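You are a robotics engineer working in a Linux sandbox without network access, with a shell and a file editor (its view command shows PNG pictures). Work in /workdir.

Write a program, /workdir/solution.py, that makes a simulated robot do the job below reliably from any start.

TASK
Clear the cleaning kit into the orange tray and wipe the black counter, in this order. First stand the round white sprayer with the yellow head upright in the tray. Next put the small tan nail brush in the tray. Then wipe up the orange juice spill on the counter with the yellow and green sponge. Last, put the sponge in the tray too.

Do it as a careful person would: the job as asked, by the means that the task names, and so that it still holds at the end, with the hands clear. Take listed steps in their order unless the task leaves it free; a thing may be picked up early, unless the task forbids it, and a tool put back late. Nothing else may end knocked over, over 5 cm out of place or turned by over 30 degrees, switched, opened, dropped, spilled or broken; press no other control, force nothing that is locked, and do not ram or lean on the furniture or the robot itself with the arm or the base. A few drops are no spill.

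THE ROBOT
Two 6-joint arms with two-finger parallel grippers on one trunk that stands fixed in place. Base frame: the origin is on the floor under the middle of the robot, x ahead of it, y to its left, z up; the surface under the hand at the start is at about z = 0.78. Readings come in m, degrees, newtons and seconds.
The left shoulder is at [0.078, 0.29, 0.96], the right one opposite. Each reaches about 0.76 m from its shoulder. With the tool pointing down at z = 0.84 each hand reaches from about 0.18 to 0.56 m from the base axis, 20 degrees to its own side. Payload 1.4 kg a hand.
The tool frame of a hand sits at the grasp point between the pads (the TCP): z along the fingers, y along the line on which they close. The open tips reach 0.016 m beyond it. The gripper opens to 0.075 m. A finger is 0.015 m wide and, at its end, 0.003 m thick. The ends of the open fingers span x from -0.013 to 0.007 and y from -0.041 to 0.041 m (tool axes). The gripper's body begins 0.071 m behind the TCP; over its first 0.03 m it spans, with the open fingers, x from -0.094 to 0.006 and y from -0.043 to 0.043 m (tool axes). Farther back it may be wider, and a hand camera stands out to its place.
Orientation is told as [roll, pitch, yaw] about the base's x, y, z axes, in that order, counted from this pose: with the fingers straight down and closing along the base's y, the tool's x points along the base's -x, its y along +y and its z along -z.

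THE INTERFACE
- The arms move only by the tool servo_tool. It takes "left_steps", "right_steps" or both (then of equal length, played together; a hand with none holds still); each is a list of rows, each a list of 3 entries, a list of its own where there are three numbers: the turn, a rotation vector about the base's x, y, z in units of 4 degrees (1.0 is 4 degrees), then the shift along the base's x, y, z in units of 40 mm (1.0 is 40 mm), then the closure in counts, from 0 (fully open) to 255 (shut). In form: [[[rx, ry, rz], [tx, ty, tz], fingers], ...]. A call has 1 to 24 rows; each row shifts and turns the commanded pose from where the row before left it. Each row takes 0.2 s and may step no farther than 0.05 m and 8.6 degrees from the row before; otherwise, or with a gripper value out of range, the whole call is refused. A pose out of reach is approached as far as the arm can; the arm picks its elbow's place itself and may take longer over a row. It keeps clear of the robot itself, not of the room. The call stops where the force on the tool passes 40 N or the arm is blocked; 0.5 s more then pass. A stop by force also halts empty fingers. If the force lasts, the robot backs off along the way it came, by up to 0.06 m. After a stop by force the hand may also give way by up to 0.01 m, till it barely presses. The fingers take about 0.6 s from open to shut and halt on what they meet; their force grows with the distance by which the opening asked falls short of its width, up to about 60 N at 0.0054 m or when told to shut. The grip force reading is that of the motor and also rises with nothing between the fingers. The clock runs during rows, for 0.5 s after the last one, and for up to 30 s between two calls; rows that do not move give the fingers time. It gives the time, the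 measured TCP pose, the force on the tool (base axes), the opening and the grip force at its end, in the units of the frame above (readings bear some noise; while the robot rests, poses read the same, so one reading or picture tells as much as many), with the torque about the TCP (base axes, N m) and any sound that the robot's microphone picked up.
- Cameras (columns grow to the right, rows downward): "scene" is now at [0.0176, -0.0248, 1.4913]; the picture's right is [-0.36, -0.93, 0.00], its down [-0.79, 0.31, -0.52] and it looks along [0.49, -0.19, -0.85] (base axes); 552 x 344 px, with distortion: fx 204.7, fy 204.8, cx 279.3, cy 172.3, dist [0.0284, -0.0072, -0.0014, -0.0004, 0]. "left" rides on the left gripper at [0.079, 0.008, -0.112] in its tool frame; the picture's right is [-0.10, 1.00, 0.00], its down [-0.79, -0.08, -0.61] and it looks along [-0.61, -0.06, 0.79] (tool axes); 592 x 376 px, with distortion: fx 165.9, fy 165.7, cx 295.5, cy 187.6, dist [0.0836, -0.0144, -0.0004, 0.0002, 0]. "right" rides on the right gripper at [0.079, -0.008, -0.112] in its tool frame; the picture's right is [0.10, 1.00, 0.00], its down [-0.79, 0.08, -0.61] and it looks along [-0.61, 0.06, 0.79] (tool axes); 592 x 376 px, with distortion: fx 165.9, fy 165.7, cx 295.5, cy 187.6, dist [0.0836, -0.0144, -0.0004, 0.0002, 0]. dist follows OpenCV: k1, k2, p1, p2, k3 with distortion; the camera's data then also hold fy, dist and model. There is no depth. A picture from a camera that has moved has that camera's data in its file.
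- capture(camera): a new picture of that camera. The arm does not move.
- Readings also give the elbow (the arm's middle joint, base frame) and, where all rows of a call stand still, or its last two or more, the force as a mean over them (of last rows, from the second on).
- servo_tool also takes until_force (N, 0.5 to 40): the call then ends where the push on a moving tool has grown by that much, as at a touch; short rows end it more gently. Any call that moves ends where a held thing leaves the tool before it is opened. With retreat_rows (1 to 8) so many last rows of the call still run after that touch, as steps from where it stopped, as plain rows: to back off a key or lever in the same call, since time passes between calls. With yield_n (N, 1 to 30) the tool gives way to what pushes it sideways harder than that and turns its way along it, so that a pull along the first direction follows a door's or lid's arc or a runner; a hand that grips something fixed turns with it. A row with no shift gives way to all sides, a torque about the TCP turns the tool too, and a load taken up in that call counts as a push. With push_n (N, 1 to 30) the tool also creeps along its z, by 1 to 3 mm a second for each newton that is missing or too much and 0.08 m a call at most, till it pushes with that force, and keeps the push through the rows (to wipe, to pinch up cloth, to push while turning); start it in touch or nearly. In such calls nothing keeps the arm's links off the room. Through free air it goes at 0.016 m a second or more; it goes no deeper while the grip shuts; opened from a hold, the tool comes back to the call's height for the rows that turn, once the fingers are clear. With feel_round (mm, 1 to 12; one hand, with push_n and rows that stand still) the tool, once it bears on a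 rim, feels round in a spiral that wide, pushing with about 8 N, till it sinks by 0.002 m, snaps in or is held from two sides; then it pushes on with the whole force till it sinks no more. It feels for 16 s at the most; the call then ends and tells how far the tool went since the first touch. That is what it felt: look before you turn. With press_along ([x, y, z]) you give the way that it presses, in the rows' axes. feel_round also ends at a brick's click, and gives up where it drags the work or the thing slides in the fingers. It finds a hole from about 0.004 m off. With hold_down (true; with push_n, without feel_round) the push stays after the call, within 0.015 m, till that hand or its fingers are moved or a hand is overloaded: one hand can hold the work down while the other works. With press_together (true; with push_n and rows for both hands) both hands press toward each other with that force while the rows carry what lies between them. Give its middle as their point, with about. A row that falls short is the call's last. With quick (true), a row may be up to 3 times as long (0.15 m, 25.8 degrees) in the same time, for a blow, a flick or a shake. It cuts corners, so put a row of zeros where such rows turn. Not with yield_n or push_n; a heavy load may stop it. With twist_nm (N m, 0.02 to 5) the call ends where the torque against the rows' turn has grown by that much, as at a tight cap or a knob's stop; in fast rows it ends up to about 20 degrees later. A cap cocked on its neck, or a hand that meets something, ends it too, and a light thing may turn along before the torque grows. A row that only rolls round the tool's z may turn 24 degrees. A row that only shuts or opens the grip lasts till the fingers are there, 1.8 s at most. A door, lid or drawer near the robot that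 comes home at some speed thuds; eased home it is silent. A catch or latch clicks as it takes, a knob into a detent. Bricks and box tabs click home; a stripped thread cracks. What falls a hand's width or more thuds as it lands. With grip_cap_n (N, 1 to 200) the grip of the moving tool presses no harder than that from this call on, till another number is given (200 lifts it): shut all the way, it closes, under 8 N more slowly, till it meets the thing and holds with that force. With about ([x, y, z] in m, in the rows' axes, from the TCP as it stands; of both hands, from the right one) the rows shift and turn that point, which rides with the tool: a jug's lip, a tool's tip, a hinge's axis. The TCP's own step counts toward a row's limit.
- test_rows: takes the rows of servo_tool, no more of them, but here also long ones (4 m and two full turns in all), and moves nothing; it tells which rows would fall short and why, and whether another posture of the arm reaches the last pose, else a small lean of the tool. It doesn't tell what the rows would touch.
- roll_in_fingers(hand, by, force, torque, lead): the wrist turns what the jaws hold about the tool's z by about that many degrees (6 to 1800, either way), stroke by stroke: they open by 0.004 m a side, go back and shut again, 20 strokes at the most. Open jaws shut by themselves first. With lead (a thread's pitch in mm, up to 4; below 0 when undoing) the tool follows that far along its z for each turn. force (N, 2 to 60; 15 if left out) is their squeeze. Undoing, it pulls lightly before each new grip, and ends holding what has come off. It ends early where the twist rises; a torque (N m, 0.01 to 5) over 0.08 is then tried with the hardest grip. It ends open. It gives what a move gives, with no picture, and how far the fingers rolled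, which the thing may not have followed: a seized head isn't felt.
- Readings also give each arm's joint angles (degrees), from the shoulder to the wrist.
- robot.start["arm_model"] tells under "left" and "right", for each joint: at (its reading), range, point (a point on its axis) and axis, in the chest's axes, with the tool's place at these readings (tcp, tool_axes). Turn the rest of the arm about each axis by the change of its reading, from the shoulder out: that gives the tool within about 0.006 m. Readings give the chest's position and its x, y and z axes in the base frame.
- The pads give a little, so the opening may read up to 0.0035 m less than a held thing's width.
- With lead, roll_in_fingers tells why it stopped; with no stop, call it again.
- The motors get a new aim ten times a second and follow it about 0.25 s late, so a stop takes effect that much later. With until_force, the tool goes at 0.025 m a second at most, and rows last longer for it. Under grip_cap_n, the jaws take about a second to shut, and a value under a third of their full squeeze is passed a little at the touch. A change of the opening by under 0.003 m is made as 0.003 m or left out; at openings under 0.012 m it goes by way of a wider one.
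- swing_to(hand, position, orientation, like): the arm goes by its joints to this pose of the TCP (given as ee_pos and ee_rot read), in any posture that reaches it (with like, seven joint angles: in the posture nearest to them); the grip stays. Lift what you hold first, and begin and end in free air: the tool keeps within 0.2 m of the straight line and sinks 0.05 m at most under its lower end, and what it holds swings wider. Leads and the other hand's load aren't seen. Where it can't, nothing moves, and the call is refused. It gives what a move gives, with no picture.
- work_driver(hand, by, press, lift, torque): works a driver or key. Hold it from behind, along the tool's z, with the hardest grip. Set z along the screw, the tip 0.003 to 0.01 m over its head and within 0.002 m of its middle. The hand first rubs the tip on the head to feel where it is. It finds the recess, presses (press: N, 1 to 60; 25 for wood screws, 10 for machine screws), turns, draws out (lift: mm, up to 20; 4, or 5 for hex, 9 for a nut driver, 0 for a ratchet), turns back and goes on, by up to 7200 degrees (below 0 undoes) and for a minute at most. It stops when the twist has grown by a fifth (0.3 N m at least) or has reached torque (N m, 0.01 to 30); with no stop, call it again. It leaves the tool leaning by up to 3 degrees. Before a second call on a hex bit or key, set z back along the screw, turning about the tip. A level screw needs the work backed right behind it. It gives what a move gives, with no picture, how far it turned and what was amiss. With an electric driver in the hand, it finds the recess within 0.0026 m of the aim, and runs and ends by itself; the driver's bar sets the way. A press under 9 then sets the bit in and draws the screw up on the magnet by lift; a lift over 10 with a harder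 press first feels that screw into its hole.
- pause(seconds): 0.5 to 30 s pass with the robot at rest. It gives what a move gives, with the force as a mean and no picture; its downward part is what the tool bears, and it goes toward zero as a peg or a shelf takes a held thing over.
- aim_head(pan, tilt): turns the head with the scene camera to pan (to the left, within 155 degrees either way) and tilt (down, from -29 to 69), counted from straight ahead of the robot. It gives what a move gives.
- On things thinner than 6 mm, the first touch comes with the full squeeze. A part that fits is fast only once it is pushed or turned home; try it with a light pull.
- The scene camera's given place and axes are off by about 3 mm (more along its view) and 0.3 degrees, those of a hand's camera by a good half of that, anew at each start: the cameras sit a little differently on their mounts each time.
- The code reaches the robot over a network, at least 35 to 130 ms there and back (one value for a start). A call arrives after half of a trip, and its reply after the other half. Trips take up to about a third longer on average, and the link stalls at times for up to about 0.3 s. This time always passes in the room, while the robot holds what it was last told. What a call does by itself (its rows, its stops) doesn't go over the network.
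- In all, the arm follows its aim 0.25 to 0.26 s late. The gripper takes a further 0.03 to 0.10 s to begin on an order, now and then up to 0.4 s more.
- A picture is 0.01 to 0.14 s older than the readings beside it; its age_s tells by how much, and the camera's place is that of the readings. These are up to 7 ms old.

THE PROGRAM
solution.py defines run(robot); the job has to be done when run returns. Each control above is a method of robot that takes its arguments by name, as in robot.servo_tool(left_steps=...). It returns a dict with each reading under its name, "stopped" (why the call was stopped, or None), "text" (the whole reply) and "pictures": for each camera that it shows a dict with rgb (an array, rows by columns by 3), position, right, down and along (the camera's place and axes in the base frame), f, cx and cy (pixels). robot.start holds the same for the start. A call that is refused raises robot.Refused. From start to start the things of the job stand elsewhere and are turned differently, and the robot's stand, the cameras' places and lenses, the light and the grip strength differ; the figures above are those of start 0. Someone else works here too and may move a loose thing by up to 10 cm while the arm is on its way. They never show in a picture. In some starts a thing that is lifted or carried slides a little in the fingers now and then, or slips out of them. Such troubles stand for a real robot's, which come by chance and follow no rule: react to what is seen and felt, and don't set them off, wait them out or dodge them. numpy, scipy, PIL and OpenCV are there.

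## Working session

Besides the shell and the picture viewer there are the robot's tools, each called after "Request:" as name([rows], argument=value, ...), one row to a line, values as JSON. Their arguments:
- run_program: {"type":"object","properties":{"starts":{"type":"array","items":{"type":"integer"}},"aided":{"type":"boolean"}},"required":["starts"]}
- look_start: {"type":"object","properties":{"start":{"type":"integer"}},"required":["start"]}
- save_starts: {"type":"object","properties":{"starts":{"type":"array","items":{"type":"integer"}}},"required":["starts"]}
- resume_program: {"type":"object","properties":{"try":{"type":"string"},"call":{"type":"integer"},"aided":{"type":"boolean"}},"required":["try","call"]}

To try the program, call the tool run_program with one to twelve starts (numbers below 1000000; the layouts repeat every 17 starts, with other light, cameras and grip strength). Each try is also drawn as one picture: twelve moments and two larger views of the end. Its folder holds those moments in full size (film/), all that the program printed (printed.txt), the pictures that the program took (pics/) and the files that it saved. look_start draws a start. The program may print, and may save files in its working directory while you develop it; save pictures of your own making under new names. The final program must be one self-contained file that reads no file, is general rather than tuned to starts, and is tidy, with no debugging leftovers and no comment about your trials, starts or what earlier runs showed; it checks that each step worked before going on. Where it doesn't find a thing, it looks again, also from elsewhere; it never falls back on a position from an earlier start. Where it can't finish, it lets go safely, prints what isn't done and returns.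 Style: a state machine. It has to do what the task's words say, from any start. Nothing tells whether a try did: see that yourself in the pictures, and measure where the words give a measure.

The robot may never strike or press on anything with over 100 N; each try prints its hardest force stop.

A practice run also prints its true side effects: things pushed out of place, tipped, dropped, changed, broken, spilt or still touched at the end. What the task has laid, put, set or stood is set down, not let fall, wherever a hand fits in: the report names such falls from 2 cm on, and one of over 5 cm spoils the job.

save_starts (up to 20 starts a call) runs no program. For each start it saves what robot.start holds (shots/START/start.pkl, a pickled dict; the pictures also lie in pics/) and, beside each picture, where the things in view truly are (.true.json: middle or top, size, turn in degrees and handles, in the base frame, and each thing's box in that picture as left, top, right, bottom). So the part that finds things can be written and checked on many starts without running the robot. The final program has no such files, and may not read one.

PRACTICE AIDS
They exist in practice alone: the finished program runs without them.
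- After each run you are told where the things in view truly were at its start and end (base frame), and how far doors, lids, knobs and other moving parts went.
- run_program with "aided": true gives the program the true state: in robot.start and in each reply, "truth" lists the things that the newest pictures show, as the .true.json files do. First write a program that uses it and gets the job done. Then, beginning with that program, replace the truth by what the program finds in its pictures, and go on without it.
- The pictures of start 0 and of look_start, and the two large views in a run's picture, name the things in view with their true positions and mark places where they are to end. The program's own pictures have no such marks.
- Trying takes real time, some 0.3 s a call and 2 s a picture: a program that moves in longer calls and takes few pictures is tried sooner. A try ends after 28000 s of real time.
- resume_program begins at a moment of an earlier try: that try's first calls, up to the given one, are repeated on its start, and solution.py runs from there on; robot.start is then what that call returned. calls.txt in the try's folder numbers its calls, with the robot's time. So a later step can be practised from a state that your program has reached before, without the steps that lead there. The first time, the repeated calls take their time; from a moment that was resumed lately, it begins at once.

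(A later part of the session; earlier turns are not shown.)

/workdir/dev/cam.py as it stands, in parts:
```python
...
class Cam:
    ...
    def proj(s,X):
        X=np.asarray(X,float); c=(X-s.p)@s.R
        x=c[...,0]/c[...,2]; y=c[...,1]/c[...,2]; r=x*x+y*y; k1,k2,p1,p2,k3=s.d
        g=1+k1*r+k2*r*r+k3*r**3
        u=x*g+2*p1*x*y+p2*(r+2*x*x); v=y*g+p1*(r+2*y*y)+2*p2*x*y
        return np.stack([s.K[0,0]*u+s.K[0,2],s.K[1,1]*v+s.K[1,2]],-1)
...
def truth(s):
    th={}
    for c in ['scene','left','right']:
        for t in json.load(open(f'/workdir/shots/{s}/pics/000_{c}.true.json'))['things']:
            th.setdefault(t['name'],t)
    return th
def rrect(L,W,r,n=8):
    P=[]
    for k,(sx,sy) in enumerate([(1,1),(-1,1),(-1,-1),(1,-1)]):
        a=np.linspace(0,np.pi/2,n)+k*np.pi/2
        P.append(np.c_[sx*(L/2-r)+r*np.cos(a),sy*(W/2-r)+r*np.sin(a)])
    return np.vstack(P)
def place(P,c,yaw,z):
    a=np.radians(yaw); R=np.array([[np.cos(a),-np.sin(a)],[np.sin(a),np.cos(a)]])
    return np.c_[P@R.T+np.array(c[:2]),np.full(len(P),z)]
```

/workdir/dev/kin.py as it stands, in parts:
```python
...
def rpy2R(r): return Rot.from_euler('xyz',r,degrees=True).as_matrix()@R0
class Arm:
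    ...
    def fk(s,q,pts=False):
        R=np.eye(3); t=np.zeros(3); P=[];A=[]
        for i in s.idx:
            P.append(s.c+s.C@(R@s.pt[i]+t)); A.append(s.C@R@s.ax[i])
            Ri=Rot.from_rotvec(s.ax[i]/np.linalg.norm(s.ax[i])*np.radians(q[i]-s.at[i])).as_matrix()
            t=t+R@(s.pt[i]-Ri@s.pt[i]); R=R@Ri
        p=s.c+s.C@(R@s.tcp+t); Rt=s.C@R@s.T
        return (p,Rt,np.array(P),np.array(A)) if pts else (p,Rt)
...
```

View /workdir/viz/a.png

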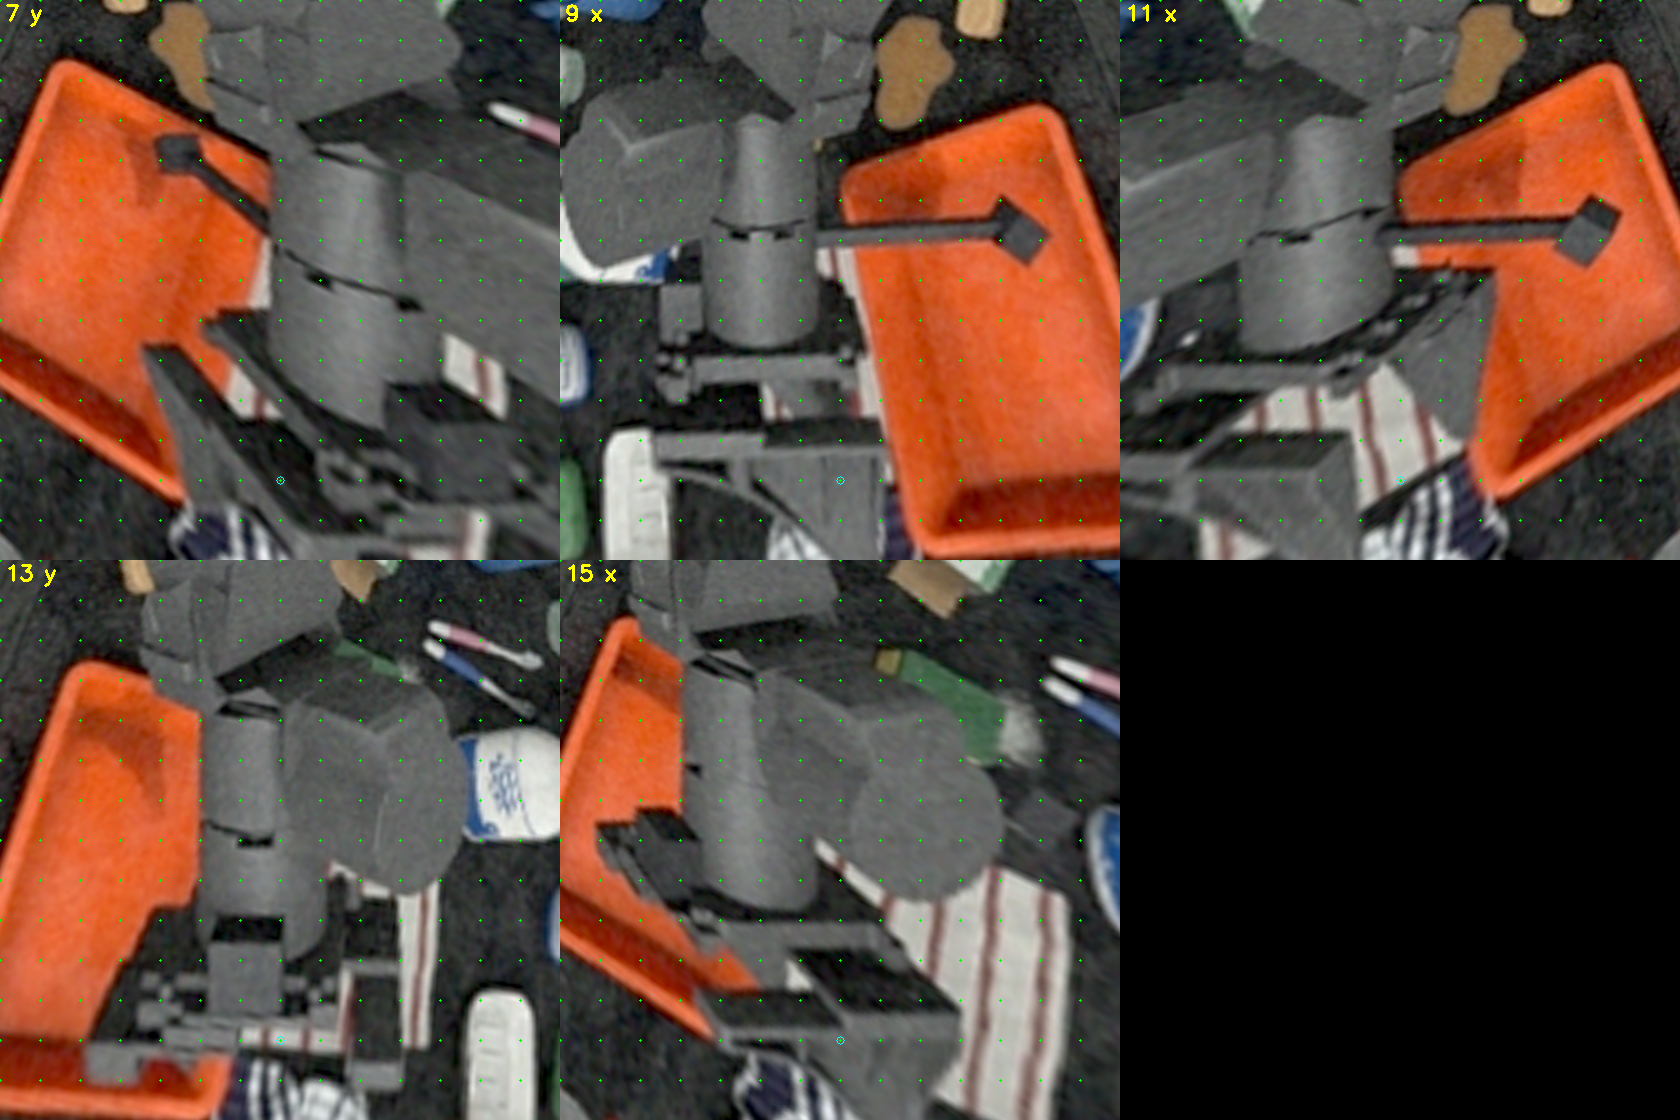

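View /workdir/viz/b.png

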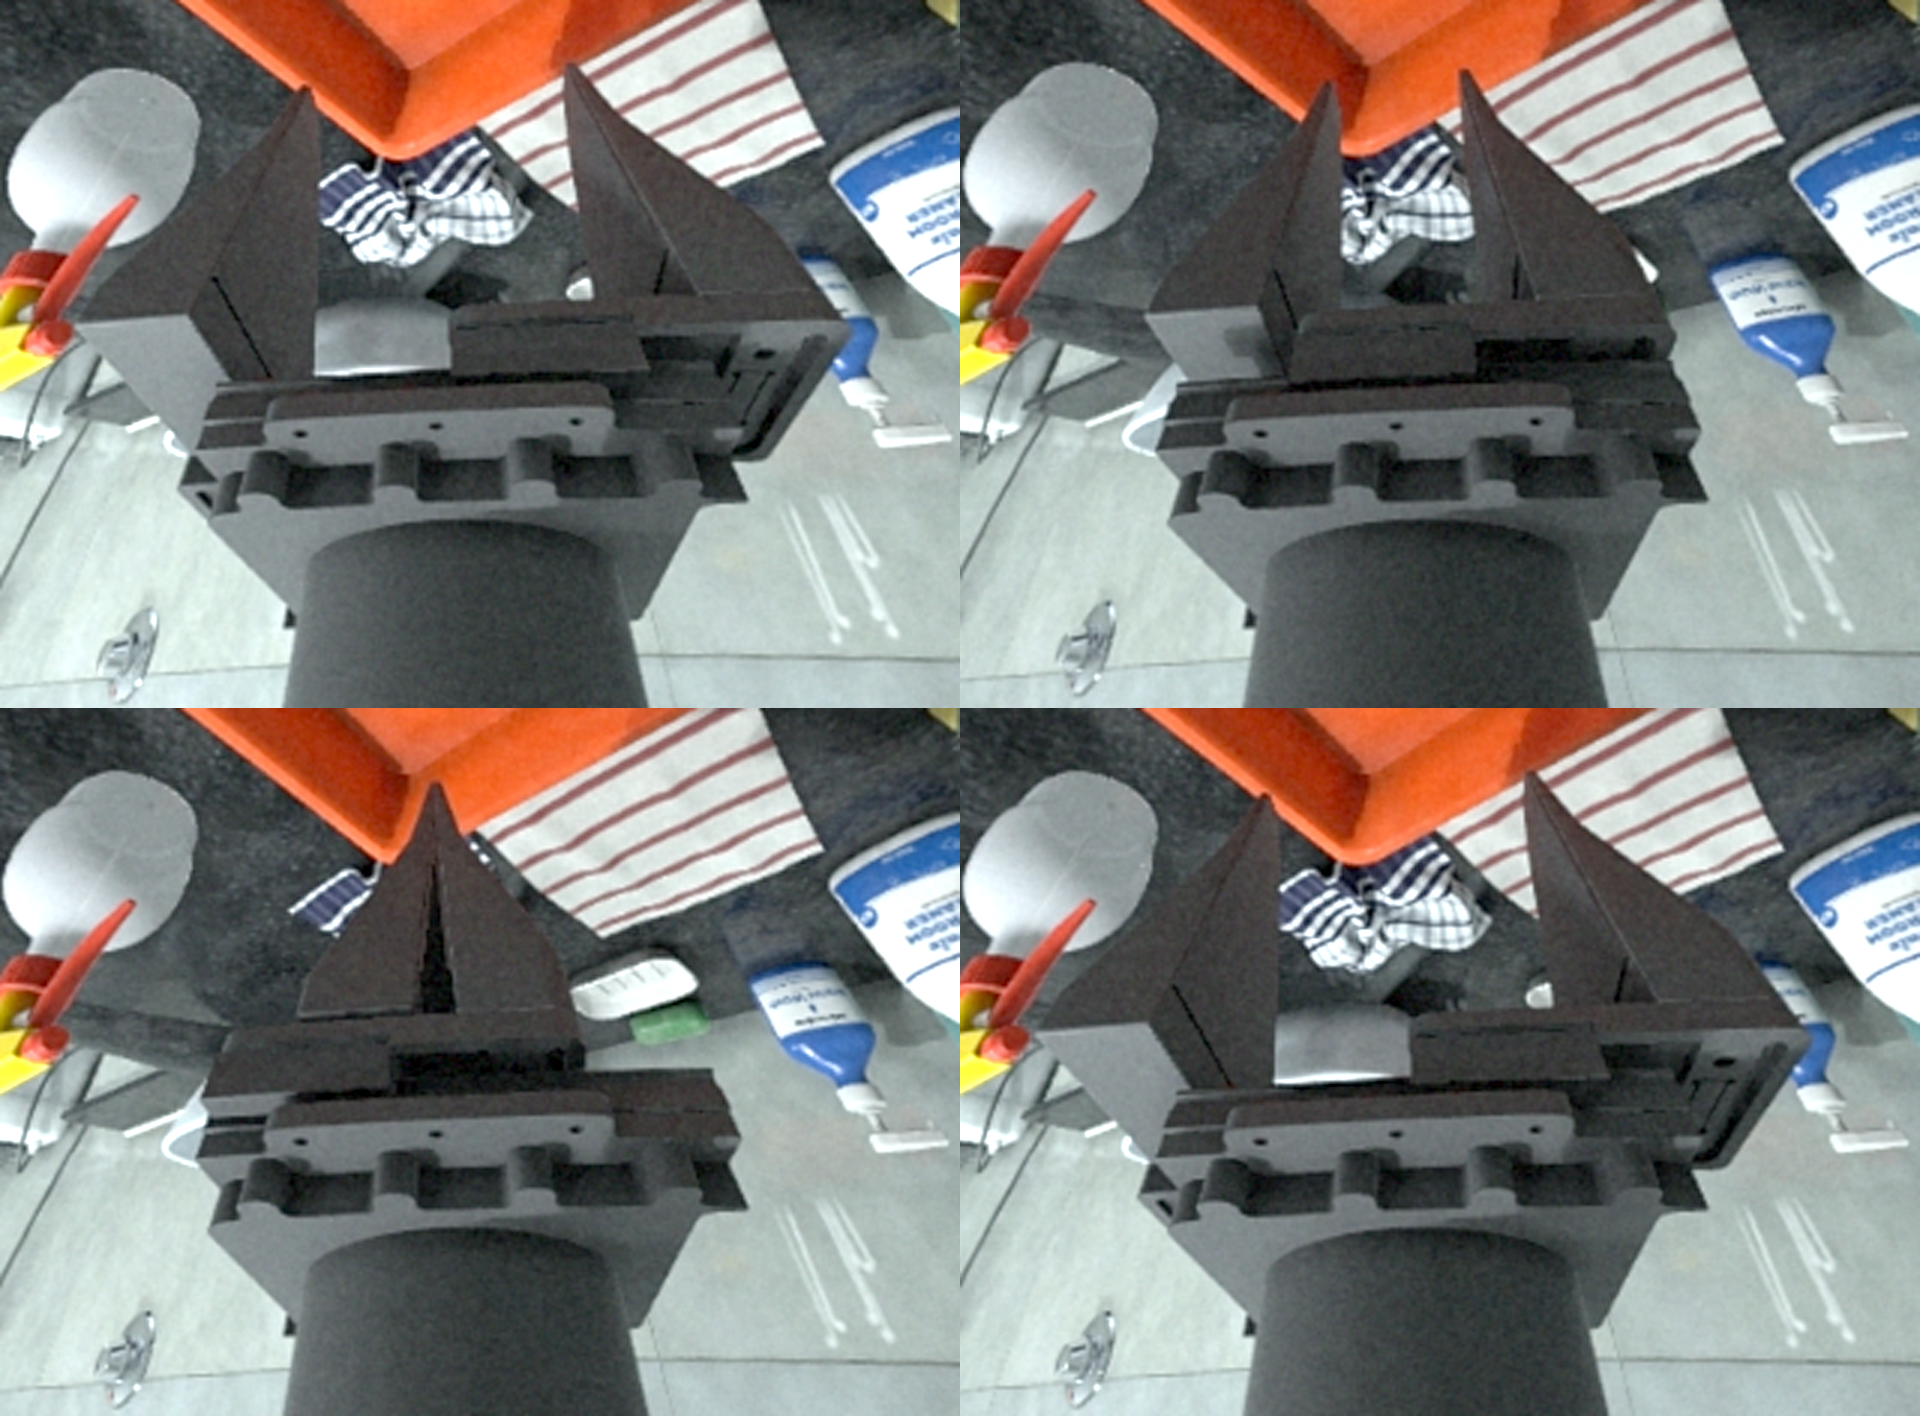

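```bash
cd /workdir && cat > dev/t8.py <<'EOF'
import sys; sys.path.insert(0,'dev')
from cam import *
from kin import rpy2R
np.set_printoptions(precision=4,suppress=True,linewidth=150)
log=pickle.load(open('runs/003_start9/log.pkl','rb'))
e=log[2]; C=Cam(e[3]['pictures']['left']); p=np.array(e[2]['left_ee_pos']); R=rpy2R(e[2]['left_ee_rot'])
o=R.T@(C.p-p); print(o,R.T@C.R)
def ray(u): return (C.ray((np.array(u)+.5)/3-.5+[150,140])@R)[0]
for n,a,b,s in [('ltip',(305,88),(433,75),-1),('rtip',(570,63),(437,74),1),('louter',(75,320),(300,309),-1),('linner',(190,315),(415,304),-1),('router',(848,320),(580,307),1),('r outer mid',(750,210),(530,205),1)]:
    ra,rb=ray(a),ray(b); t=np.linalg.lstsq(np.c_[ra,-rb],np.array([0,s*.0375,0]),rcond=None)[0]
    print(n,o+ra*t[0],o+rb*t[1])
for u in [(318,120),(318,200),(315,375),(565,130),(590,290)]:
    r=ray(u); y=-.0375 if u[0]<400 else .0375; print(u,o+r*(y-o[1])/r[1])
EOF
python3 dev/t8.py
```

```text
[ 0.0789  0.008  -0.1124] [[-0.0982 -0.7871 -0.609 ]
 [ 0.9952 -0.0786 -0.0589]
 [-0.0015 -0.6118  0.791 ]]
ltip [ 0.0067 -0.0377  0.0129] [ 0.0072 -0.0002  0.0132]
rtip [0.0073 0.0385 0.0129] [0.0076 0.001  0.013 ]
louter [ 0.0092 -0.0593 -0.062 ] [ 0.0086 -0.0218 -0.0629]
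linner [ 0.0089 -0.0401 -0.0627] [ 0.0085 -0.0026 -0.0634]
router [ 0.0065  0.0608 -0.068 ] [ 0.0082  0.0236 -0.0654]
r outer mid [ 0.0103  0.0558 -0.0491] [ 0.0126  0.0186 -0.0468]
(318, 120) [-0.0062 -0.0375  0.015 ]
(318, 200) [-0.0215 -0.0375 -0.0048]
(315, 375) [-0.0494 -0.0375 -0.0427]
(565, 130) [-0.0129  0.0375  0.0087]
(590, 290) [-0.038   0.0375 -0.0298]
```

Request:
save_starts(starts=[17,18,19,20,21,22,23,24,25,26,27,28,29,30,31,32,33])

```text
shots/17: start.pkl, pics/000_scene.true.json, pics/000_right.true.json, pics/000_left.true.json
shots/18: start.pkl, pics/000_scene.true.json, pics/000_right.true.json, pics/000_left.true.json
shots/19: start.pkl, pics/000_scene.true.json, pics/000_right.true.json, pics/000_left.true.json
shots/20: start.pkl, pics/000_scene.true.json, pics/000_right.true.json, pics/000_left.true.json
shots/21: start.pkl, pics/000_scene.true.json, pics/000_right.true.json, pics/000_left.true.json
shots/22: start.pkl, pics/000_scene.true.json, pics/000_right.true.json, pics/000_left.true.json
shots/23: start.pkl, pics/000_scene.true.json, pics/000_right.true.json, pics/000_left.true.json
shots/24: start.pkl, pics/000_scene.true.json, pics/000_right.true.json, pics/000_left.true.json
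shots/25: start.pkl, pics/000_scene.true.json, pics/000_right.true.json, pics/000_left.true.json
shots/26: start.pkl, pics/000_scene.true.json, pics/000_right.true.json, pics/000_left.true.json
shots/27: start.pkl, pics/000_scene.true.json, pics/000_right.true.json, pics/000_left.true.json
shots/28: start.pkl, pics/000_scene.true.json, pics/000_right.true.json, pics/000_left.true.json
shots/29: start.pkl, pics/000_scene.true.json, pics/000_right.true.json, pics/000_left.true.json
shots/30: start.pkl, pics/000_scene.true.json, pics/000_right.true.json, pics/000_left.true.json
shots/31: start.pkl, pics/000_scene.true.json, pics/000_right.true.json, pics/000_left.true.json
shots/32: start.pkl, pics/000_scene.true.json, pics/000_right.true.json, pics/000_left.true.json
shots/33: start.pkl, pics/000_scene.true.json, pics/000_right.true.json, pics/000_left.true.json
```

```bash
cd /workdir && cat > dev/t9.py <<'EOF'
import sys; sys.path.insert(0,'dev')
from cam import *
def hsv(C,X):
    u=C.proj(np.array(X,float)).round().astype(int)
    if not(2<u[0]<C.rgb.shape[1]-3 and 2<u[1]<C.rgb.shape[0]-3): return '-'*11
    c=np.median(C.rgb[u[1]-1:u[1]+2,u[0]-1:u[0]+2].reshape(-1,3),0).astype(np.float32)
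    h,s,v=cv2.cvtColor(c[None,None]/255,cv2.COLOR_RGB2HSV)[0,0]
    return '%3d %2d %3d '%(h,min(99,s*100),v*255)
print('   tray        brush       sponge      head        body        counter')
for s in range(34):
    d=pickle.load(open(f'shots/{s}/start.pkl','rb')); th=truth(s); C=Cam(d['pictures']['scene'])
    sp=th['water sprayer']['centre']; b=th['nail brush']['centre']; g=th['sponge']['centre']
    print('%2d'%s,'|'.join(hsv(C,X) for X in [th['tray']['top'],b[:2]+[.814],g[:2]+[.812],[sp[0],sp[1]+.01,.965],sp,[sp[0]+.08,sp[1]-.15,.78]]),np.round(sp,2),np.round(b,2),np.round(g,2),C.K[0,0],Cam(d['pictures']['left']).K[0,0])
EOF
python3 dev/t9.py
```

```text
   tray        brush       sponge      head        body        counter
 0  12 88 116 | 41 39  41 |137 48  41 | 53 97 127 |190  5 118 |179 16  18  [ 0.46 -0.27  0.85] [0.44 0.14 0.8 ] [0.66 0.2  0.8 ] 204.7 165.9
 1  13 90 147 | 34 49  99 |133 42  54 | 52 95 184 |164  2 144 |159 16  18  [ 0.46 -0.22  0.85] [0.36 0.32 0.8 ] [0.62 0.26 0.8 ] 248.3 165.9
 2  13 88 141 | 41 32  70 |192 12  40 | 56 85 168 |205 14 135 |214 27  25  [ 0.46 -0.27  0.85] [0.38 0.26 0.8 ] [0.62 0.2  0.8 ] 241.6 165.9
 3  13 92 104 | 33 49  98 | 96 15  33 | 52 87 162 |100  2 123 |120 11  17  [ 0.36 -0.22  0.85] [0.3  0.33 0.8 ] [0.56 0.23 0.8 ] 259.8 165.9
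 4  13 91 137 | 34 53 111 |128 43  48 | 52 90 175 | 70  4 130 |120 11  18  [ 0.46 -0.22  0.85] [0.37 0.31 0.8 ] [0.68 0.27 0.8 ] 213.6 165.9
 5  11 85 144 | 33 44 107 |195 10  37 | 52 86 143 |210  7 125 |204 19  26  [ 0.41 -0.32  0.85] [0.33 0.16 0.8 ] [0.62 0.2  0.8 ] 215.8 165.9
 6  13 88 175 | 33 47 130 |136 44  56 | 53 91 206 |188  4 163 |179 11  27  [ 0.41 -0.22  0.85] [0.32 0.29 0.8 ] [0.57 0.25 0.8 ] 272.9 165.9
 7  10 93  95 | 29 53 113 | 19  7  39 | 49 92 181 | 35  3 127 |120  5  19  [ 0.36 -0.27  0.85] [0.28 0.25 0.8 ] [0.55 0.26 0.8 ] 244.6 165.9
 8  12 87 144 | 33 45 116 |136 47  53 | 51 90 123 |222  4 148 |179  8  23  [ 0.36 -0.27  0.85] [0.3  0.29 0.8 ] [0.6  0.18 0.8 ] 269.9 165.9
 9  12 90 133 | 33 49  96 |135 44  43 | 52 94 153 |134  3 108 |149 15  13  [ 0.36 -0.22  0.85] [0.29 0.32 0.8 ] [0.57 0.27 0.8 ] 233.9 165.9
10  12 87 134 | 33 44 104 |145 32  43 | 53 87 164 |213 11 136 |210 19  20  [ 0.46 -0.27  0.85] [0.36 0.17 0.8 ] [0.71 0.19 0.8 ] 210.8 165.9
11  13 90 130 | 33 44 108 |143 45  50 | 53 91 161 |218  9 117 |204 21  23  [ 0.41 -0.27  0.85] [0.33 0.25 0.8 ] [0.56 0.18 0.8 ] 242.8 165.9
12  12 91 145 | 32 48 109 |135 36  41 | 51 92 167 |240  0 119 |120  4  20  [ 0.41 -0.27  0.85] [0.31 0.18 0.8 ] [0.58 0.18 0.8 ] 281.9 165.9
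13  13 90 132 | 35 48 110 |136 43  51 | 53 94 146 |195  5 140 |179 19  15  [ 0.46 -0.22  0.85] [0.38 0.23 0.8 ] [0.62 0.28 0.8 ] 220.9 165.9
14  12 85 141 | 35 42 109 |210 16  37 | 54 92 180 |216 13 146 |200 23  25  [ 0.36 -0.27  0.85] [0.26 0.28 0.8 ] [0.55 0.2  0.8 ] 210.3 165.9
15  12 88 130 | 31 45 111 |240  2  39 | 51 97 120 |222  5 121 |200 13  22  [ 0.41 -0.27  0.85] [0.32 0.17 0.8 ] [0.6  0.25 0.8 ] 255.1 165.9
16  13 89 155 | 31 47 125 |240  2  46 | 52 88 189 |204  3 135 |200 12  24  [ 0.46 -0.27  0.85] [0.37 0.18 0.8 ] [0.64 0.26 0.8 ] 235.6 165.9
17  13 87 157 | 37 47  61 |159  6  46 | 54 90 196 |207  7 148 |195 14  28  [ 0.46 -0.27  0.85] [0.44 0.14 0.8 ] [0.66 0.2  0.8 ] 276.8 165.9
18  12 88 145 | 31 48  99 |137 38  52 | 51 92 184 |231  4 146 |220 13  23  [ 0.46 -0.22  0.85] [0.36 0.32 0.8 ] [0.62 0.26 0.8 ] 235.7 165.9
19  13 91 137 | 32 48  83 |134 44  47 | 52 91 163 |164  3 121 |179  5  18  [ 0.46 -0.27  0.85] [0.38 0.26 0.8 ] [0.62 0.2  0.8 ] 216.9 165.9
20  12 89 155 | 34 48 111 |135 45  50 | 52 97 140 |210  4 137 |269 11  18  [ 0.36 -0.22  0.85] [0.3  0.33 0.8 ] [0.56 0.23 0.8 ] 269.4 165.9
21  12 88 142 | 34 45  79 |143 41  55 | 53 89 184 |210  9 148 |204 26  19  [ 0.46 -0.22  0.85] [0.37 0.31 0.8 ] [0.68 0.27 0.8 ] 209.1 165.9
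22  12 89 134 | 34 48 103 |127 37  43 | 51 90 116 |159  2 117 |179 11  18  [ 0.41 -0.32  0.85] [0.33 0.16 0.8 ] [0.62 0.2  0.8 ] 240.1 165.9
23  13 90 151 | 32 51  78 |179  2  34 | 51 91 172 |179  0 129 |200 15  19  [ 0.41 -0.22  0.85] [0.32 0.29 0.8 ] [0.57 0.25 0.8 ] 237.6 165.9
24  13 87 125 | 34 45  98 |135 62  24 | 52 99 123 |204  7 125 |195 19  20  [ 0.36 -0.27  0.85] [0.28 0.25 0.8 ] [0.55 0.26 0.8 ] 258.4 165.9
25  12 87 175 | 31 49 138 |136 38  57 | 50 93 229 |279  1 165 |240  7  28  [ 0.36 -0.27  0.85] [0.3  0.29 0.8 ] [0.6  0.18 0.8 ] 254.0 165.9
26  12 87 133 | 33 45 145 |135 43  62 | 52 87 232 |206  5 179 |204 14  34  [ 0.36 -0.22  0.85] [0.29 0.32 0.8 ] [0.57 0.27 0.8 ] 210.1 165.9
27  12 91 137 | 31 49 109 |120 39   5 | 51 88 171 |  0  0 117 |179  5  18  [ 0.46 -0.27  0.85] [0.36 0.17 0.8 ] [0.71 0.19 0.8 ] 238.0 165.9
28  12 86 133 | 35 40 110 |142 47  50 | 54 81 165 |213 12 139 |197 24  28  [ 0.41 -0.27  0.85] [0.33 0.25 0.8 ] [0.56 0.18 0.8 ] 250.9 165.9
29  14 89 150 | 32 53 113 |129 44  43 | 49 99 133 | 59  3 126 |120  5  18  [ 0.41 -0.27  0.85] [0.31 0.18 0.8 ] [0.58 0.18 0.8 ] 252.8 165.9
30  12 90 124 | 32 51 104 | 19  7  39 | 51 90 164 | 29  3 121 |179  9  11  [ 0.46 -0.22  0.85] [0.38 0.23 0.8 ] [0.62 0.28 0.8 ] 236.8 165.9
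31  12 88 129 | 31 50 103 |133 56  23 | 48 89 157 |320  2 122 |  0  0  18  [ 0.36 -0.27  0.85] [0.26 0.28 0.8 ] [0.55 0.2  0.8 ] 220.6 165.9
32  12 89  94 | 33 49 100 | 90  6  32 | 52 91 159 |149  1 115 |179 10  19  [ 0.41 -0.27  0.85] [0.32 0.17 0.8 ] [0.6  0.25 0.8 ] 261.2 165.9
33  12 89 182 | 29 56 146 | 29 14  41 | 48 98 166 | 23  9 162 | 29  6  29  [ 0.46 -0.27  0.85] [0.37 0.18 0.8 ] [0.64 0.26 0.8 ] 242.5 165.9
```

```bash
cd /workdir && cat > dev/per.py <<'EOF'
import numpy as np, cv2, pickle, json
from scipy.ndimage import gaussian_filter1d, map_coordinates
from scipy.spatial.transform import Rotation
from cam import rrect, place, truth
from kin import rpy2R, Arm
def unit(v): return v/(np.linalg.norm(v,axis=-1,keepdims=True)+1e-12)
def rv(v): return Rotation.from_rotvec(v).as_matrix()
COL={'tray':(6,20,.68,1,28),'tan':(23,42,.3,.8,35),'green':(85,165,.24,1,14),'yellow':(43,66,.55,1,22),'red':(-15,8,.6,1,30)}
def box(x,y,z): return np.array([[a,b,c] for a in x for b in y for c in z],float)
def gripper_parts(w):
    P=[box((-.094,.006),(-.048,.048),(-.1,-.06)),box((-.075,-.014),(-.03,.03),(-.18,-.07))]
    for s in(-1,1):
        h=w/2
        P.append(np.vstack([box((-.009,.008),(s*h,s*(h+.003)),(.016,)),box((-.053,.011),(s*h,s*(h+.019)),(-.048,)),box((-.06,.01),(s*h,s*(h+.024)),(-.066,))]))
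        P.append(box((-.094,.01),(0,s*(h+.024)),(-.07,-.058)))
    return P
class View:
    def __init__(s,pic,tool=None,opening=.075):
        s.rgb=pic['rgb']; s.eye=np.array(pic['position'],float)
        u,_,v=np.linalg.svd(np.array([pic['right'],pic['down'],pic['along']],float).T); s.R=u@v
        s.K=np.array([[pic['f'],0,pic['cx']],[0,pic['fy'],pic['cy']],[0,0,1.]]); s.d=np.array(pic['dist'],float); s.f=pic['f']
        s.img=cv2.GaussianBlur(s.rgb.astype(np.float32),(0,0),.7)
        s.hsv=cv2.cvtColor(s.img/255,cv2.COLOR_RGB2HSV)
        hid=np.zeros(s.rgb.shape[:2],np.uint8); s.tool=tool
        if tool is not None:
            for P in gripper_parts(opening):
                u=s.proj(tool[0]+P@tool[1].T); cv2.fillConvexPoly(hid,cv2.convexHull(np.clip(u,-2000,2000).round().astype(np.int32)),1)
        hid[[0,-1]]=1; hid[:,[0,-1]]=1
        s.hidden=cv2.dilate(hid,cv2.getStructuringElement(cv2.MORPH_ELLIPSE,(11,11)))>0
    def proj(s,X):
        c=(np.asarray(X,float)-s.eye)@s.R; z=np.maximum(c[...,2],1e-3)
        x=c[...,0]/z; y=c[...,1]/z; r=np.minimum(x*x+y*y,4.5); k1,k2,p1,p2,k3=s.d
        g=1+k1*r+k2*r*r+k3*r**3
        return np.stack([s.K[0,0]*(x*g+2*p1*x*y+p2*(r+2*x*x))+s.K[0,2],s.K[1,1]*(y*g+p1*(r+2*y*y)+2*p2*x*y)+s.K[1,2]],-1)
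    def rays(s,uv):
        n=cv2.undistortPointsIter(np.asarray(uv,float).reshape(-1,1,2),s.K,s.d,None,None,(3,30,1e-6)).reshape(-1,2)
        return unit(np.c_[n,np.ones(len(n))]@s.R.T)
    def mask(s,name):
        h0,h1,s0,s1,v0=COL[name]; h,sa,v=cv2.split(s.hsv)
        return ((h-h0)%360<=h1-h0)&(sa>=s0)&(sa<=s1)&(v*255>=v0)
    def blobs(s,m,least=12):
        m=cv2.morphologyEx(m.astype(np.uint8),cv2.MORPH_OPEN,np.ones((3,3)))
        n,l,st,_=cv2.connectedComponentsWithStats(m)
        return [l==k for k in 1+np.argsort(-st[1:,4]) if st[k,4]>=least]
    def outline(s,blob,px=False):
        c=np.vstack([gaussian_filter1d(k[:,0].astype(float),1.5,axis=0,mode='wrap') for k in [max(cv2.findContours(blob.astype(np.uint8),cv2.RETR_EXTERNAL,cv2.CHAIN_APPROX_NONE)[0],key=len)]])
        t=unit(np.roll(c,-1,0)-np.roll(c,1,0)); n=np.c_[-t[:,1],t[:,0]]
        a=np.arange(-3,3.6,.5); P=c[:,None]+n[:,None]*a[None,:,None]
        v=np.stack([map_coordinates(s.img[...,k],[P[...,1],P[...,0]],order=1,mode='nearest') for k in range(3)],-1)
        d=v[:,0]-v[:,-1]; fr=np.clip(((v-v[:,-1:])*d[:,None]).sum(-1)/((d*d).sum(-1)[:,None]+1e-6),0,1)
        p=c+n*(a[0]+.5*(fr.sum(1)-.5))[:,None]
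        i=c.round().astype(int); ok=~s.hidden[i[:,1],i[:,0]]&(np.linalg.norm(d,axis=1)>10)
        return p[ok] if px else s.rays(p[ok]) if ok.any() else np.zeros((0,3))
def gap(X,eye,rays):
    v=unit(X-eye); ax=unit(v.mean(0)); a=unit(np.cross(ax,[.3,.9,.1])); b=np.cross(ax,a)
    flat=np.c_[v@a,v@b]/np.maximum(v@ax,.05)[:,None]
    h=v[cv2.convexHull(flat.astype(np.float32),returnPoints=False)[:,0]]
    n=unit(np.cross(np.roll(h,-1,0),h))
    return (rays@n.T).max(1)
def fit(res,x0,sig,scales=(8,3,1.,.6),noise=1.5,start=None):
    x0=np.array(x0,float); sig=np.array(sig,float); x=x0.copy() if start is None else np.array(start,float)
    for sc in scales:
        for it in range(6):
            r=res(x); J=np.stack([(res(x+e*sig*1e-2)-r)*1e2 for e in np.eye(len(x))],1)
            w=1/(1+(r/sc)**2)**2/noise**2
            H=J.T@(J*w[:,None])+np.eye(len(x))
            st=np.linalg.solve(H,-J.T@(w*r)-(x-x0)/sig); x=x+st*sig
            if abs(st).max()<.005: break
    return x,res(x),np.sqrt(np.diag(np.linalg.inv(H)))*sig
TRAY=np.vstack([place(rrect(.276,.213,.02),[0,0],0,z) for z in(.836,.831)]+[place(rrect(.232,.169,.015),[0,0],0,.78)])
BRUSH=np.vstack([place(rrect(.095,.036,.012),[0,0],0,z) for z in(.812,.8)])
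SPONGE=np.vstack([place(rrect(.09,.06,.002,2),[0,0],0,z) for z in(.812,.781)])
def at(M,x,y,yaw,dz=0): return M@rv([0,0,np.radians(yaw)]).T+[x,y,dz]
def sponge_yaw(t):
    c=np.array(t['corners'])[:,:2]; e=max([c[1]-c[0],c[2]-c[1]],key=np.linalg.norm); return np.degrees(np.arctan2(e[1],e[0]))
def views(run,h):
    log=pickle.load(open(run+'/log.pkl','rb')); out=[]
    for i,e in enumerate(log):
        if e[0]=='cap' and e[1]==h: r,pic=e[2],e[3]['pictures'][h]
        elif e[0]=='start': r,pic=e[1],e[1]['pictures'][h]
        else: continue
        V=View(pic,(np.array(r[h+'_ee_pos']),rpy2R(r[h+'_ee_rot'])),r[h+'_opening']) if h!='scene' else View(pic)
        V.r=r; V.i=i; out.append(V)
    return out
EOF
cat > dev/t10.py <<'EOF'
import sys; sys.path.insert(0,'dev')
from per import *
np.set_printoptions(precision=1,suppress=True,linewidth=170)
run=sys.argv[1]; s=int(run.split('start')[-1])%17
th=truth(s); d=pickle.load(open(f'shots/{s}/start.pkl','rb'))
t=th['orange tray']; X=at(TRAY,*t['centre'][:2],t['yaw'])
t=th['nail brush']; B=at(BRUSH,*t['centre'][:2],t['yaw'])
t=th['sponge']; S=at(SPONGE,*t['centre'][:2],sponge_yaw(t))
ims=[]
for h in ['left','right']:
    A=Arm(d,h); obs=[]
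    for V in views(run,h):
        if V.tool[0][2]>1.07: continue
        p,R,P,Ax=A.fk(V.r[h+'_joint angles'],True); V.J=np.vstack([Ax.T,np.cross(Ax,p-P).T*np.pi/180*1000])
        V.items=[]
        for M,m in [(X,V.mask('tray')),(B,V.mask('tan')),(S,V.mask('green')|V.mask('yellow'))]:
            if h=='right' and M is not X: continue
            best=None
            for b in V.blobs(m,150)[:4]:
                r=V.outline(b)
                if len(r)>30:
                    g=np.median(abs(gap(M,V.eye,r)))
                    if g<.09 and(best is None or (g<best[0] and M is not X)): best=(g,r)
            if best: V.items.append((M,best[1][::2]))
        if V.items: obs.append(V)
    def res(V,x):
        Q=rv(np.radians(x[:3])); e=V.tool[0]+Q@(V.eye-V.tool[0])+x[3:]/1000
        return np.concatenate([gap(M,e,r@Q.T) for M,r in V.items])*V.f
    dq,r,sd=fit(lambda x:np.concatenate([res(V,V.J@x) for V in obs]),np.zeros(6),[3]*6,scales=(20,8,3,1.5))
    print(h,'joint fit',dq,sd)
    for V in obs:
        x,r,sd=fit(lambda x:res(V,x),V.J@dq,[2,2,2,10,10,10],scales=(4,2,1,.6))
        print(V.i,(V.tool[0]*100).round(),np.array(V.r[h+'_ee_rot']).round(),len(V.items),'pred',V.J@dq,'diff',x-V.J@dq,'sd',sd,'%.2f %.2f'%(np.median(abs(r)),np.mean(abs(r)<1)))
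        im=V.rgb[:,:,::-1].copy(); im[V.hidden]=im[V.hidden]//2+np.array([60,0,0],np.uint8); ims.append(im)
cv2.imwrite('viz/a.png',np.vstack([np.hstack(ims[:2]),np.hstack(ims[-2:])]))
EOF
python3 dev/t10.py runs/003_start9
```

```text
left joint fit [-0.4  0.6 -1.1  1.6  0.3 -0.6] [0.  0.1 0.1 0.1 0.  0. ]
0 [ 32.  23. 103.] [-0. -0.  0.] 3 pred [ 0.6  1.  -0.2 -1.7  3.5  2.6] diff [ 0.2 -0.3  0.   0.1 -1.2  1. ] sd [0.3 0.4 0.2 1.6 1.2 1.4] 0.24 0.70
2 [36.  3. 96.] [ -0. -10. -30.] 2 pred [ 1.   0.5 -0.1  0.7  4.6  1.1] diff [ 0.3 -0.7 -0.2 -2.6 -0.6  0.3] sd [0.4 0.5 0.3 1.3 1.6 0.6] 0.24 0.69
4 [36.  3. 96.] [ -0. -10. -30.] 2 pred [ 1.   0.5 -0.1  0.7  4.6  1. ] diff [ 0.2 -0.6 -0.  -2.5 -0.1  0.2] sd [0.4 0.5 0.2 1.2 1.5 0.6] 0.32 0.66
5 [36.  3. 96.] [ -0. -10. -30.] 2 pred [ 1.   0.5 -0.1  0.7  4.6  1. ] diff [ 0.2 -0.9 -0.  -3.2  0.1  0.1] sd [0.6 0.5 0.2 1.4 2.  0.6] 0.21 0.69
6 [36.  3. 96.] [ -0. -10. -30.] 2 pred [ 1.   0.5 -0.1  0.7  4.6  1. ] diff [ 0.2 -0.5 -0.  -2.3  0.3  0. ] sd [0.6 0.5 0.5 1.4 2.3 0.7] 0.33 0.69
17 [ 33.  20. 100.] [-0.  0. -1.] 3 pred [ 0.6  0.9 -0.2 -1.2  3.7  2.5] diff [ 0.4 -0.7 -0.2 -1.3 -3.1  1. ] sd [0.2 0.5 0.2 1.5 1.  1. ] 0.18 0.72
18 [ 33.  20. 100.] [ -0.   0. -60.] 3 pred [ 0.8  0.8 -0.2 -0.5  3.7  2.7] diff [-0.1  0.2 -0.6  0.6  1.2  2.4] sd [0.9 0.6 0.3 1.8 3.  3.3] 0.63 0.54
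19 [ 33.  20. 100.] [  -0.    0. -109.] 3 pred [ 0.8  0.8 -0.2 -0.3  3.4  2.5] diff [-0.1 -0.2 -0.   0.5  0.9  0.8] sd [0.9 1.1 0.2 3.9 3.  1.5] 0.52 0.57
20 [ 33.  20. 100.] [ 0.  0. 59.] 2 pred [ 0.5  1.  -0.2 -1.6  3.3  2.1] diff [ 0.1 -0.5 -0.3 -1.  -2.8  0.3] sd [0.5 0.9 0.2 2.9 1.6 1.7] 0.10 0.90
21 [40. 25. 90.] [ 0.  0. 30.] 3 pred [ 0.4  1.1 -0.2 -1.4  3.6  1.8] diff [ 0.1  0.  -0.   0.8 -4.2  0.4] sd [0.5 0.7 0.2 1.3 0.6 0.7] 0.13 0.83
22 [40. 25. 90.] [  0.  -0. -29.] 2 pred [ 0.5  1.  -0.2 -1.   3.8  2. ] diff [-0.2  1.3  0.7  2.   3.9  1.6] sd [0.3 0.5 0.2 1.1 0.8 1.3] 1.65 0.43
23 [40. 25. 86.] [  -1.    0. -109.] 3 pred [ 0.6  1.  -0.2 -0.   3.2  1.4] diff [ 0.4 -0.3 -0.2 -7.8 -0.9 -5.8] sd [1.1 0.7 0.2 1.7 1.4 1.1] 0.80 0.52
24 [50. 22. 90.] [  1. -10. -60.] 2 pred [ 0.6  0.9 -0.2 -1.4  4.5  0.7] diff [ 1.5  2.3 -1.8  4.  -3.2 -0.2] sd [0.4 0.4 0.2 1.2 1.  0.9] 3.35 0.35
25 [58. 20. 88.] [ -0. -25. -21.] 2 pred [ 0.7  0.9 -0.  -1.5  5.1 -0.8] diff [-1.4 -4.3 -0.3 -4.6 -2.2 -5.4] sd [1.4 0.8 0.2 0.6 1.7 2.2] 0.27 0.79
26 [65. 20. 88.] [  0. -40. -11.] 1 pred [ 0.8  1.   0.1 -1.2  5.4 -2. ] diff [-0.2 -0.2 -0.4 -0.3 -4.6 -6.4] sd [1.4 1.9 1.4 3.4 1.4 3.4] 0.17 0.86
27 [45.  5. 91.] [  0. -11. -30.] 2 pred [ 0.9  0.7 -0.1 -0.1  5.2  0.4] diff [ 0.8  1.5 -1.3 -2.4 -1.5  1. ] sd [0.4 0.4 0.1 0.8 1.5 0.5] 1.56 0.43
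28 [45.  5. 92.] [   0.    0. -110.] 1 pred [ 0.9  0.7 -0.2  0.   5.   0.8] diff [ 0.9 -0.5  0.1  0.9 -2.7  1.1] sd [0.6 0.7 0.2 1.1 1.9 1.9] 0.19 0.60
29 [30. 30. 90.] [ 1.  0. -0.] 2 pred [ 0.3  1.1 -0.2 -1.1  2.9  2.8] diff [ 0.8 -3.7 -1.9 -6.6 -4.   0.9] sd [0.3 0.6 0.2 1.1 0.8 1.6] 0.58 0.61
30 [ 33.  20. 100.] [ 0. -0.  0.] 3 pred [ 0.6  0.9 -0.2 -1.2  3.7  2.5] diff [ 0.4 -0.6  0.1 -0.3 -1.2  0.9] sd [0.2 0.4 0.2 1.4 0.9 1. ] 0.19 0.72
31 [ 24.  46. 102.] [1. 0. 0.] 2 pred [-0.4  1.1 -0.2 -3.4  1.1  3.1] diff [ 0.5 -2.9 -1.7 -8.1  2.7  5.9] sd [0.6 0.7 0.3 2.7 1.8 6.2] 0.46 0.69
right joint fit [-0.5 -3.   4.5 -4.3 -2.6 -3.4] [0.1 0.2 0.3 0.2 0.1 0.1]
0 [ 30. -39.  99.] [-1.  0. -0.] 1 pred [ 1.6 -3.4  2.9 -0.3  3.  -7.6] diff [  0.4  -0.9   0.1  -1.1 -12.7  -1.8] sd [0.6 1.2 0.7 4.5 4.7 7.2] 0.16 0.69
8 [ 25. -45. 102.] [-0.  0.  0.] 1 pred [ 0.7 -3.7  2.9  1.5  2.8 -8.8] diff [ 0.1 -1.2  0.1 -3.6 -9.  -1.1] sd [0.6 1.  0.7 5.3 6.4 7.9] 0.35 0.56
10 [ 25. -45. 102.] [-0.  0.  0.] 1 pred [ 0.7 -3.7  2.9  1.5  2.8 -8.8] diff [ 0.1 -1.1  0.2 -3.  -8.4 -0.3] sd [0.6 1.  0.7 5.3 6.2 7.9] 0.27 0.56
12 [ 25. -45. 102.] [-0.  0.  0.] 1 pred [ 0.7 -3.7  2.9  1.5  2.8 -8.8] diff [ 0.1 -1.   0.1 -3.5 -8.  -0.6] sd [0.6 1.  0.7 5.3 5.9 8. ] 0.23 0.60
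14 [ 25. -45. 102.] [-0.  0.  0.] 1 pred [ 0.7 -3.7  2.9  1.5  2.8 -8.8] diff [ 0.2 -1.1  0.2 -2.9 -9.4 -1.2] sd [0.6 1.  0.7 5.3 5.9 7.8] 0.27 0.60
16 [ 25. -45. 102.] [-0.  0.  0.] 1 pred [ 0.7 -3.7  2.9  1.5  2.8 -8.8] diff [-0.1 -1.1  0.3 -2.7 -5.8  0.6] sd [0.7 1.1 0.7 5.4 8.1 8.1] 0.13 0.65
32 [ 33. -38. 100.] [0. 0. 0.] 1 pred [ 1.8 -3.3  2.9 -0.1  2.7 -6.4] diff [  0.5  -0.5  -0.1  -1.9 -13.7  -2. ] sd [0.6 1.2 0.7 4.7 4.  7. ] 0.16 0.73
33 [ 33. -38. 100.] [  0. -25.  45.] 1 pred [ 0.3 -4.5  3.   2.3  3.5 -4.9] diff [ 0.5  0.1  0.2  2.  -9.6 -4.9] sd [0.7 1.6 0.8 6.3 6.6 8.2] 0.29 0.75
34 [ 36. -33.  97.] [  0. -25.  89.] 1 pred [ 1.9 -4.7  2.4  1.9  5.3 -3.8] diff [ 0.1 -0.5 -0.5 -0.1 -5.2 -2.3] sd [0.7 1.1 1.  6.5 7.6 7.3] 2.74 0.37
35 [ 36. -36. 103.] [  1. -25.  45.] 1 pred [ 0.7 -4.4  3.1  2.3  3.2 -3.4] diff [  0.5  -0.2   0.1   0.4 -11.1  -4.4] sd [0.7 1.2 0.7 5.9 5.5 8.4] 0.31 0.65
36 [ 36. -25. 104.] [ -0. -30.   0.] 1 pred [ 1.1 -2.3  3.7 -2.   2.  -5.1] diff [-0.1 -0.   0.8  2.6 -9.5  7.6] sd [0.7 1.  0.7 7.5 1.7 6.7] 0.15 0.93
37 [ 32. -23. 102.] [  0. -50.   0.] 1 pred [ 0.1 -1.9  3.6 -2.3  1.8 -8.3] diff [-0.2 -0.3  0.9  1.5 -7.5  8.8] sd [0.6 1.2 0.9 8.1 2.2 6.1] 0.13 0.95
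38 [ 36. -25. 104.] [ -0. -30.  -0.] 1 pred [ 1.  -2.3  3.7 -2.   1.9 -5.1] diff [-0.1 -0.2  0.9  2.4 -8.8  7.3] sd [0.7 1.1 0.7 7.5 1.8 6.7] 0.13 0.93
39 [ 36. -10. 104.] [ -0. -25.  34.] 1 pred [ 2.3 -1.8  3.7 -1.7  1.  -1.7] diff [-1.3 -0.4 -0.1 -2.4  3.9  5.6] sd [0.4 0.6 0.3 2.7 1.1 2.1] 0.06 0.99
40 [40. -3. 98.] [  0. -24.  35.] 1 pred [ 2.4 -1.5  3.7 -1.7  0.2  1.5] diff [-1.3 -0.5  0.  -2.9  2.8  0.7] sd [0.4 0.5 0.4 2.  1.1 1.1] 0.08 0.85
41 [34. -8. 99.] [-0. -9.  0.] 1 pred [ 3.2 -0.7  3.2 -3.   0.8 -1.5] diff [-1.3 -0.3  0.4 -4.6  6.9  2.1] sd [0.5 0.5 0.2 1.3 1.5 2.3] 0.08 0.99
```

View /workdir/viz/a.png

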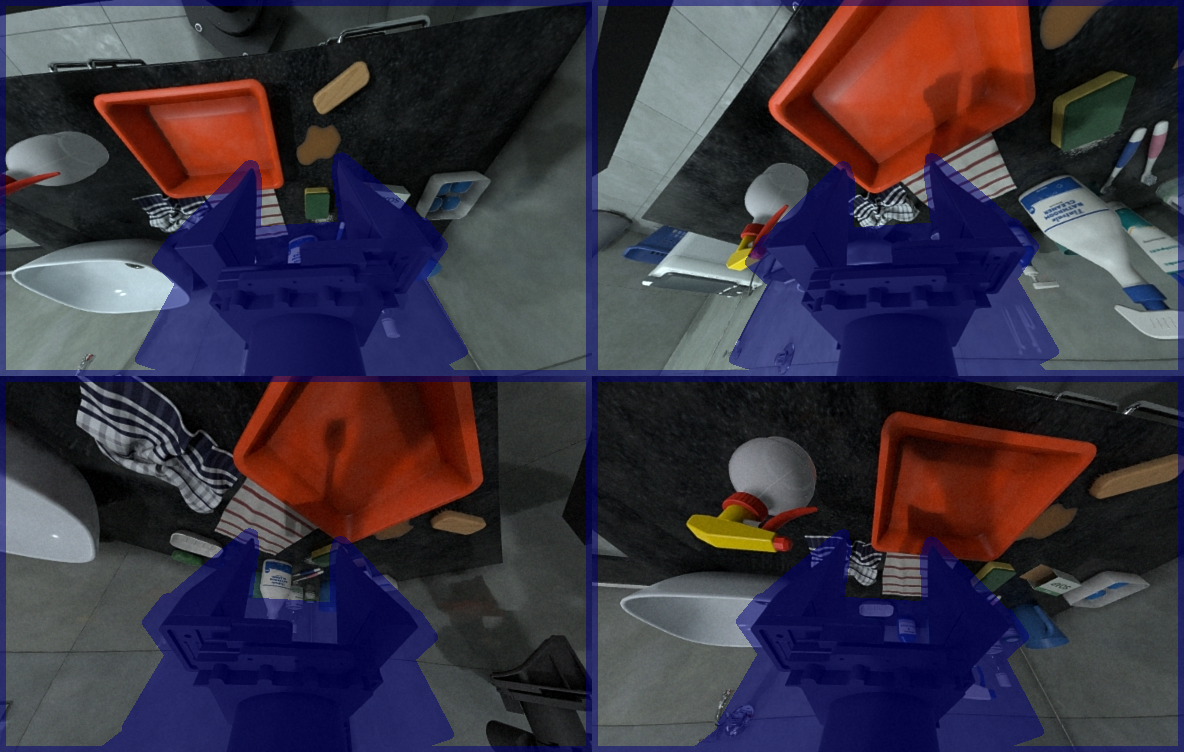

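```bash
cd /workdir && cat > dev/t11.py <<'EOF'
import sys; sys.path.insert(0,'dev')
from per import *
run='runs/003_start9'
L={V.i:V for V in views(run,'left')}; Rr={V.i:V for V in views(run,'right')}
ims=[]
for V in [Rr[32],Rr[34],L[22],L[24],L[27],L[29]]:
    im=cv2.resize((255*np.clip(V.rgb[:260,:,::-1]/200.,0,1)**.7).astype(np.uint8),None,fx=1.6,fy=1.6,interpolation=cv2.INTER_CUBIC)
    for m,c in [(V.mask('tray'),(0,255,0)),(V.mask('tan'),(255,255,0)),(V.mask('green')|V.mask('yellow'),(255,0,255))]:
        for b in V.blobs(m,100)[:4]:
            for p in V.outline(b,True)[::2]: cv2.circle(im,tuple(((p+.5)*1.6-.5).round().astype(int)),0,c,-1)
    ims.append(im)
cv2.imwrite('viz/a.png',np.vstack([np.hstack(ims[i:i+2]) for i in(0,2,4)]))
EOF
python3 dev/t11.py
```

```text
(no output)
```

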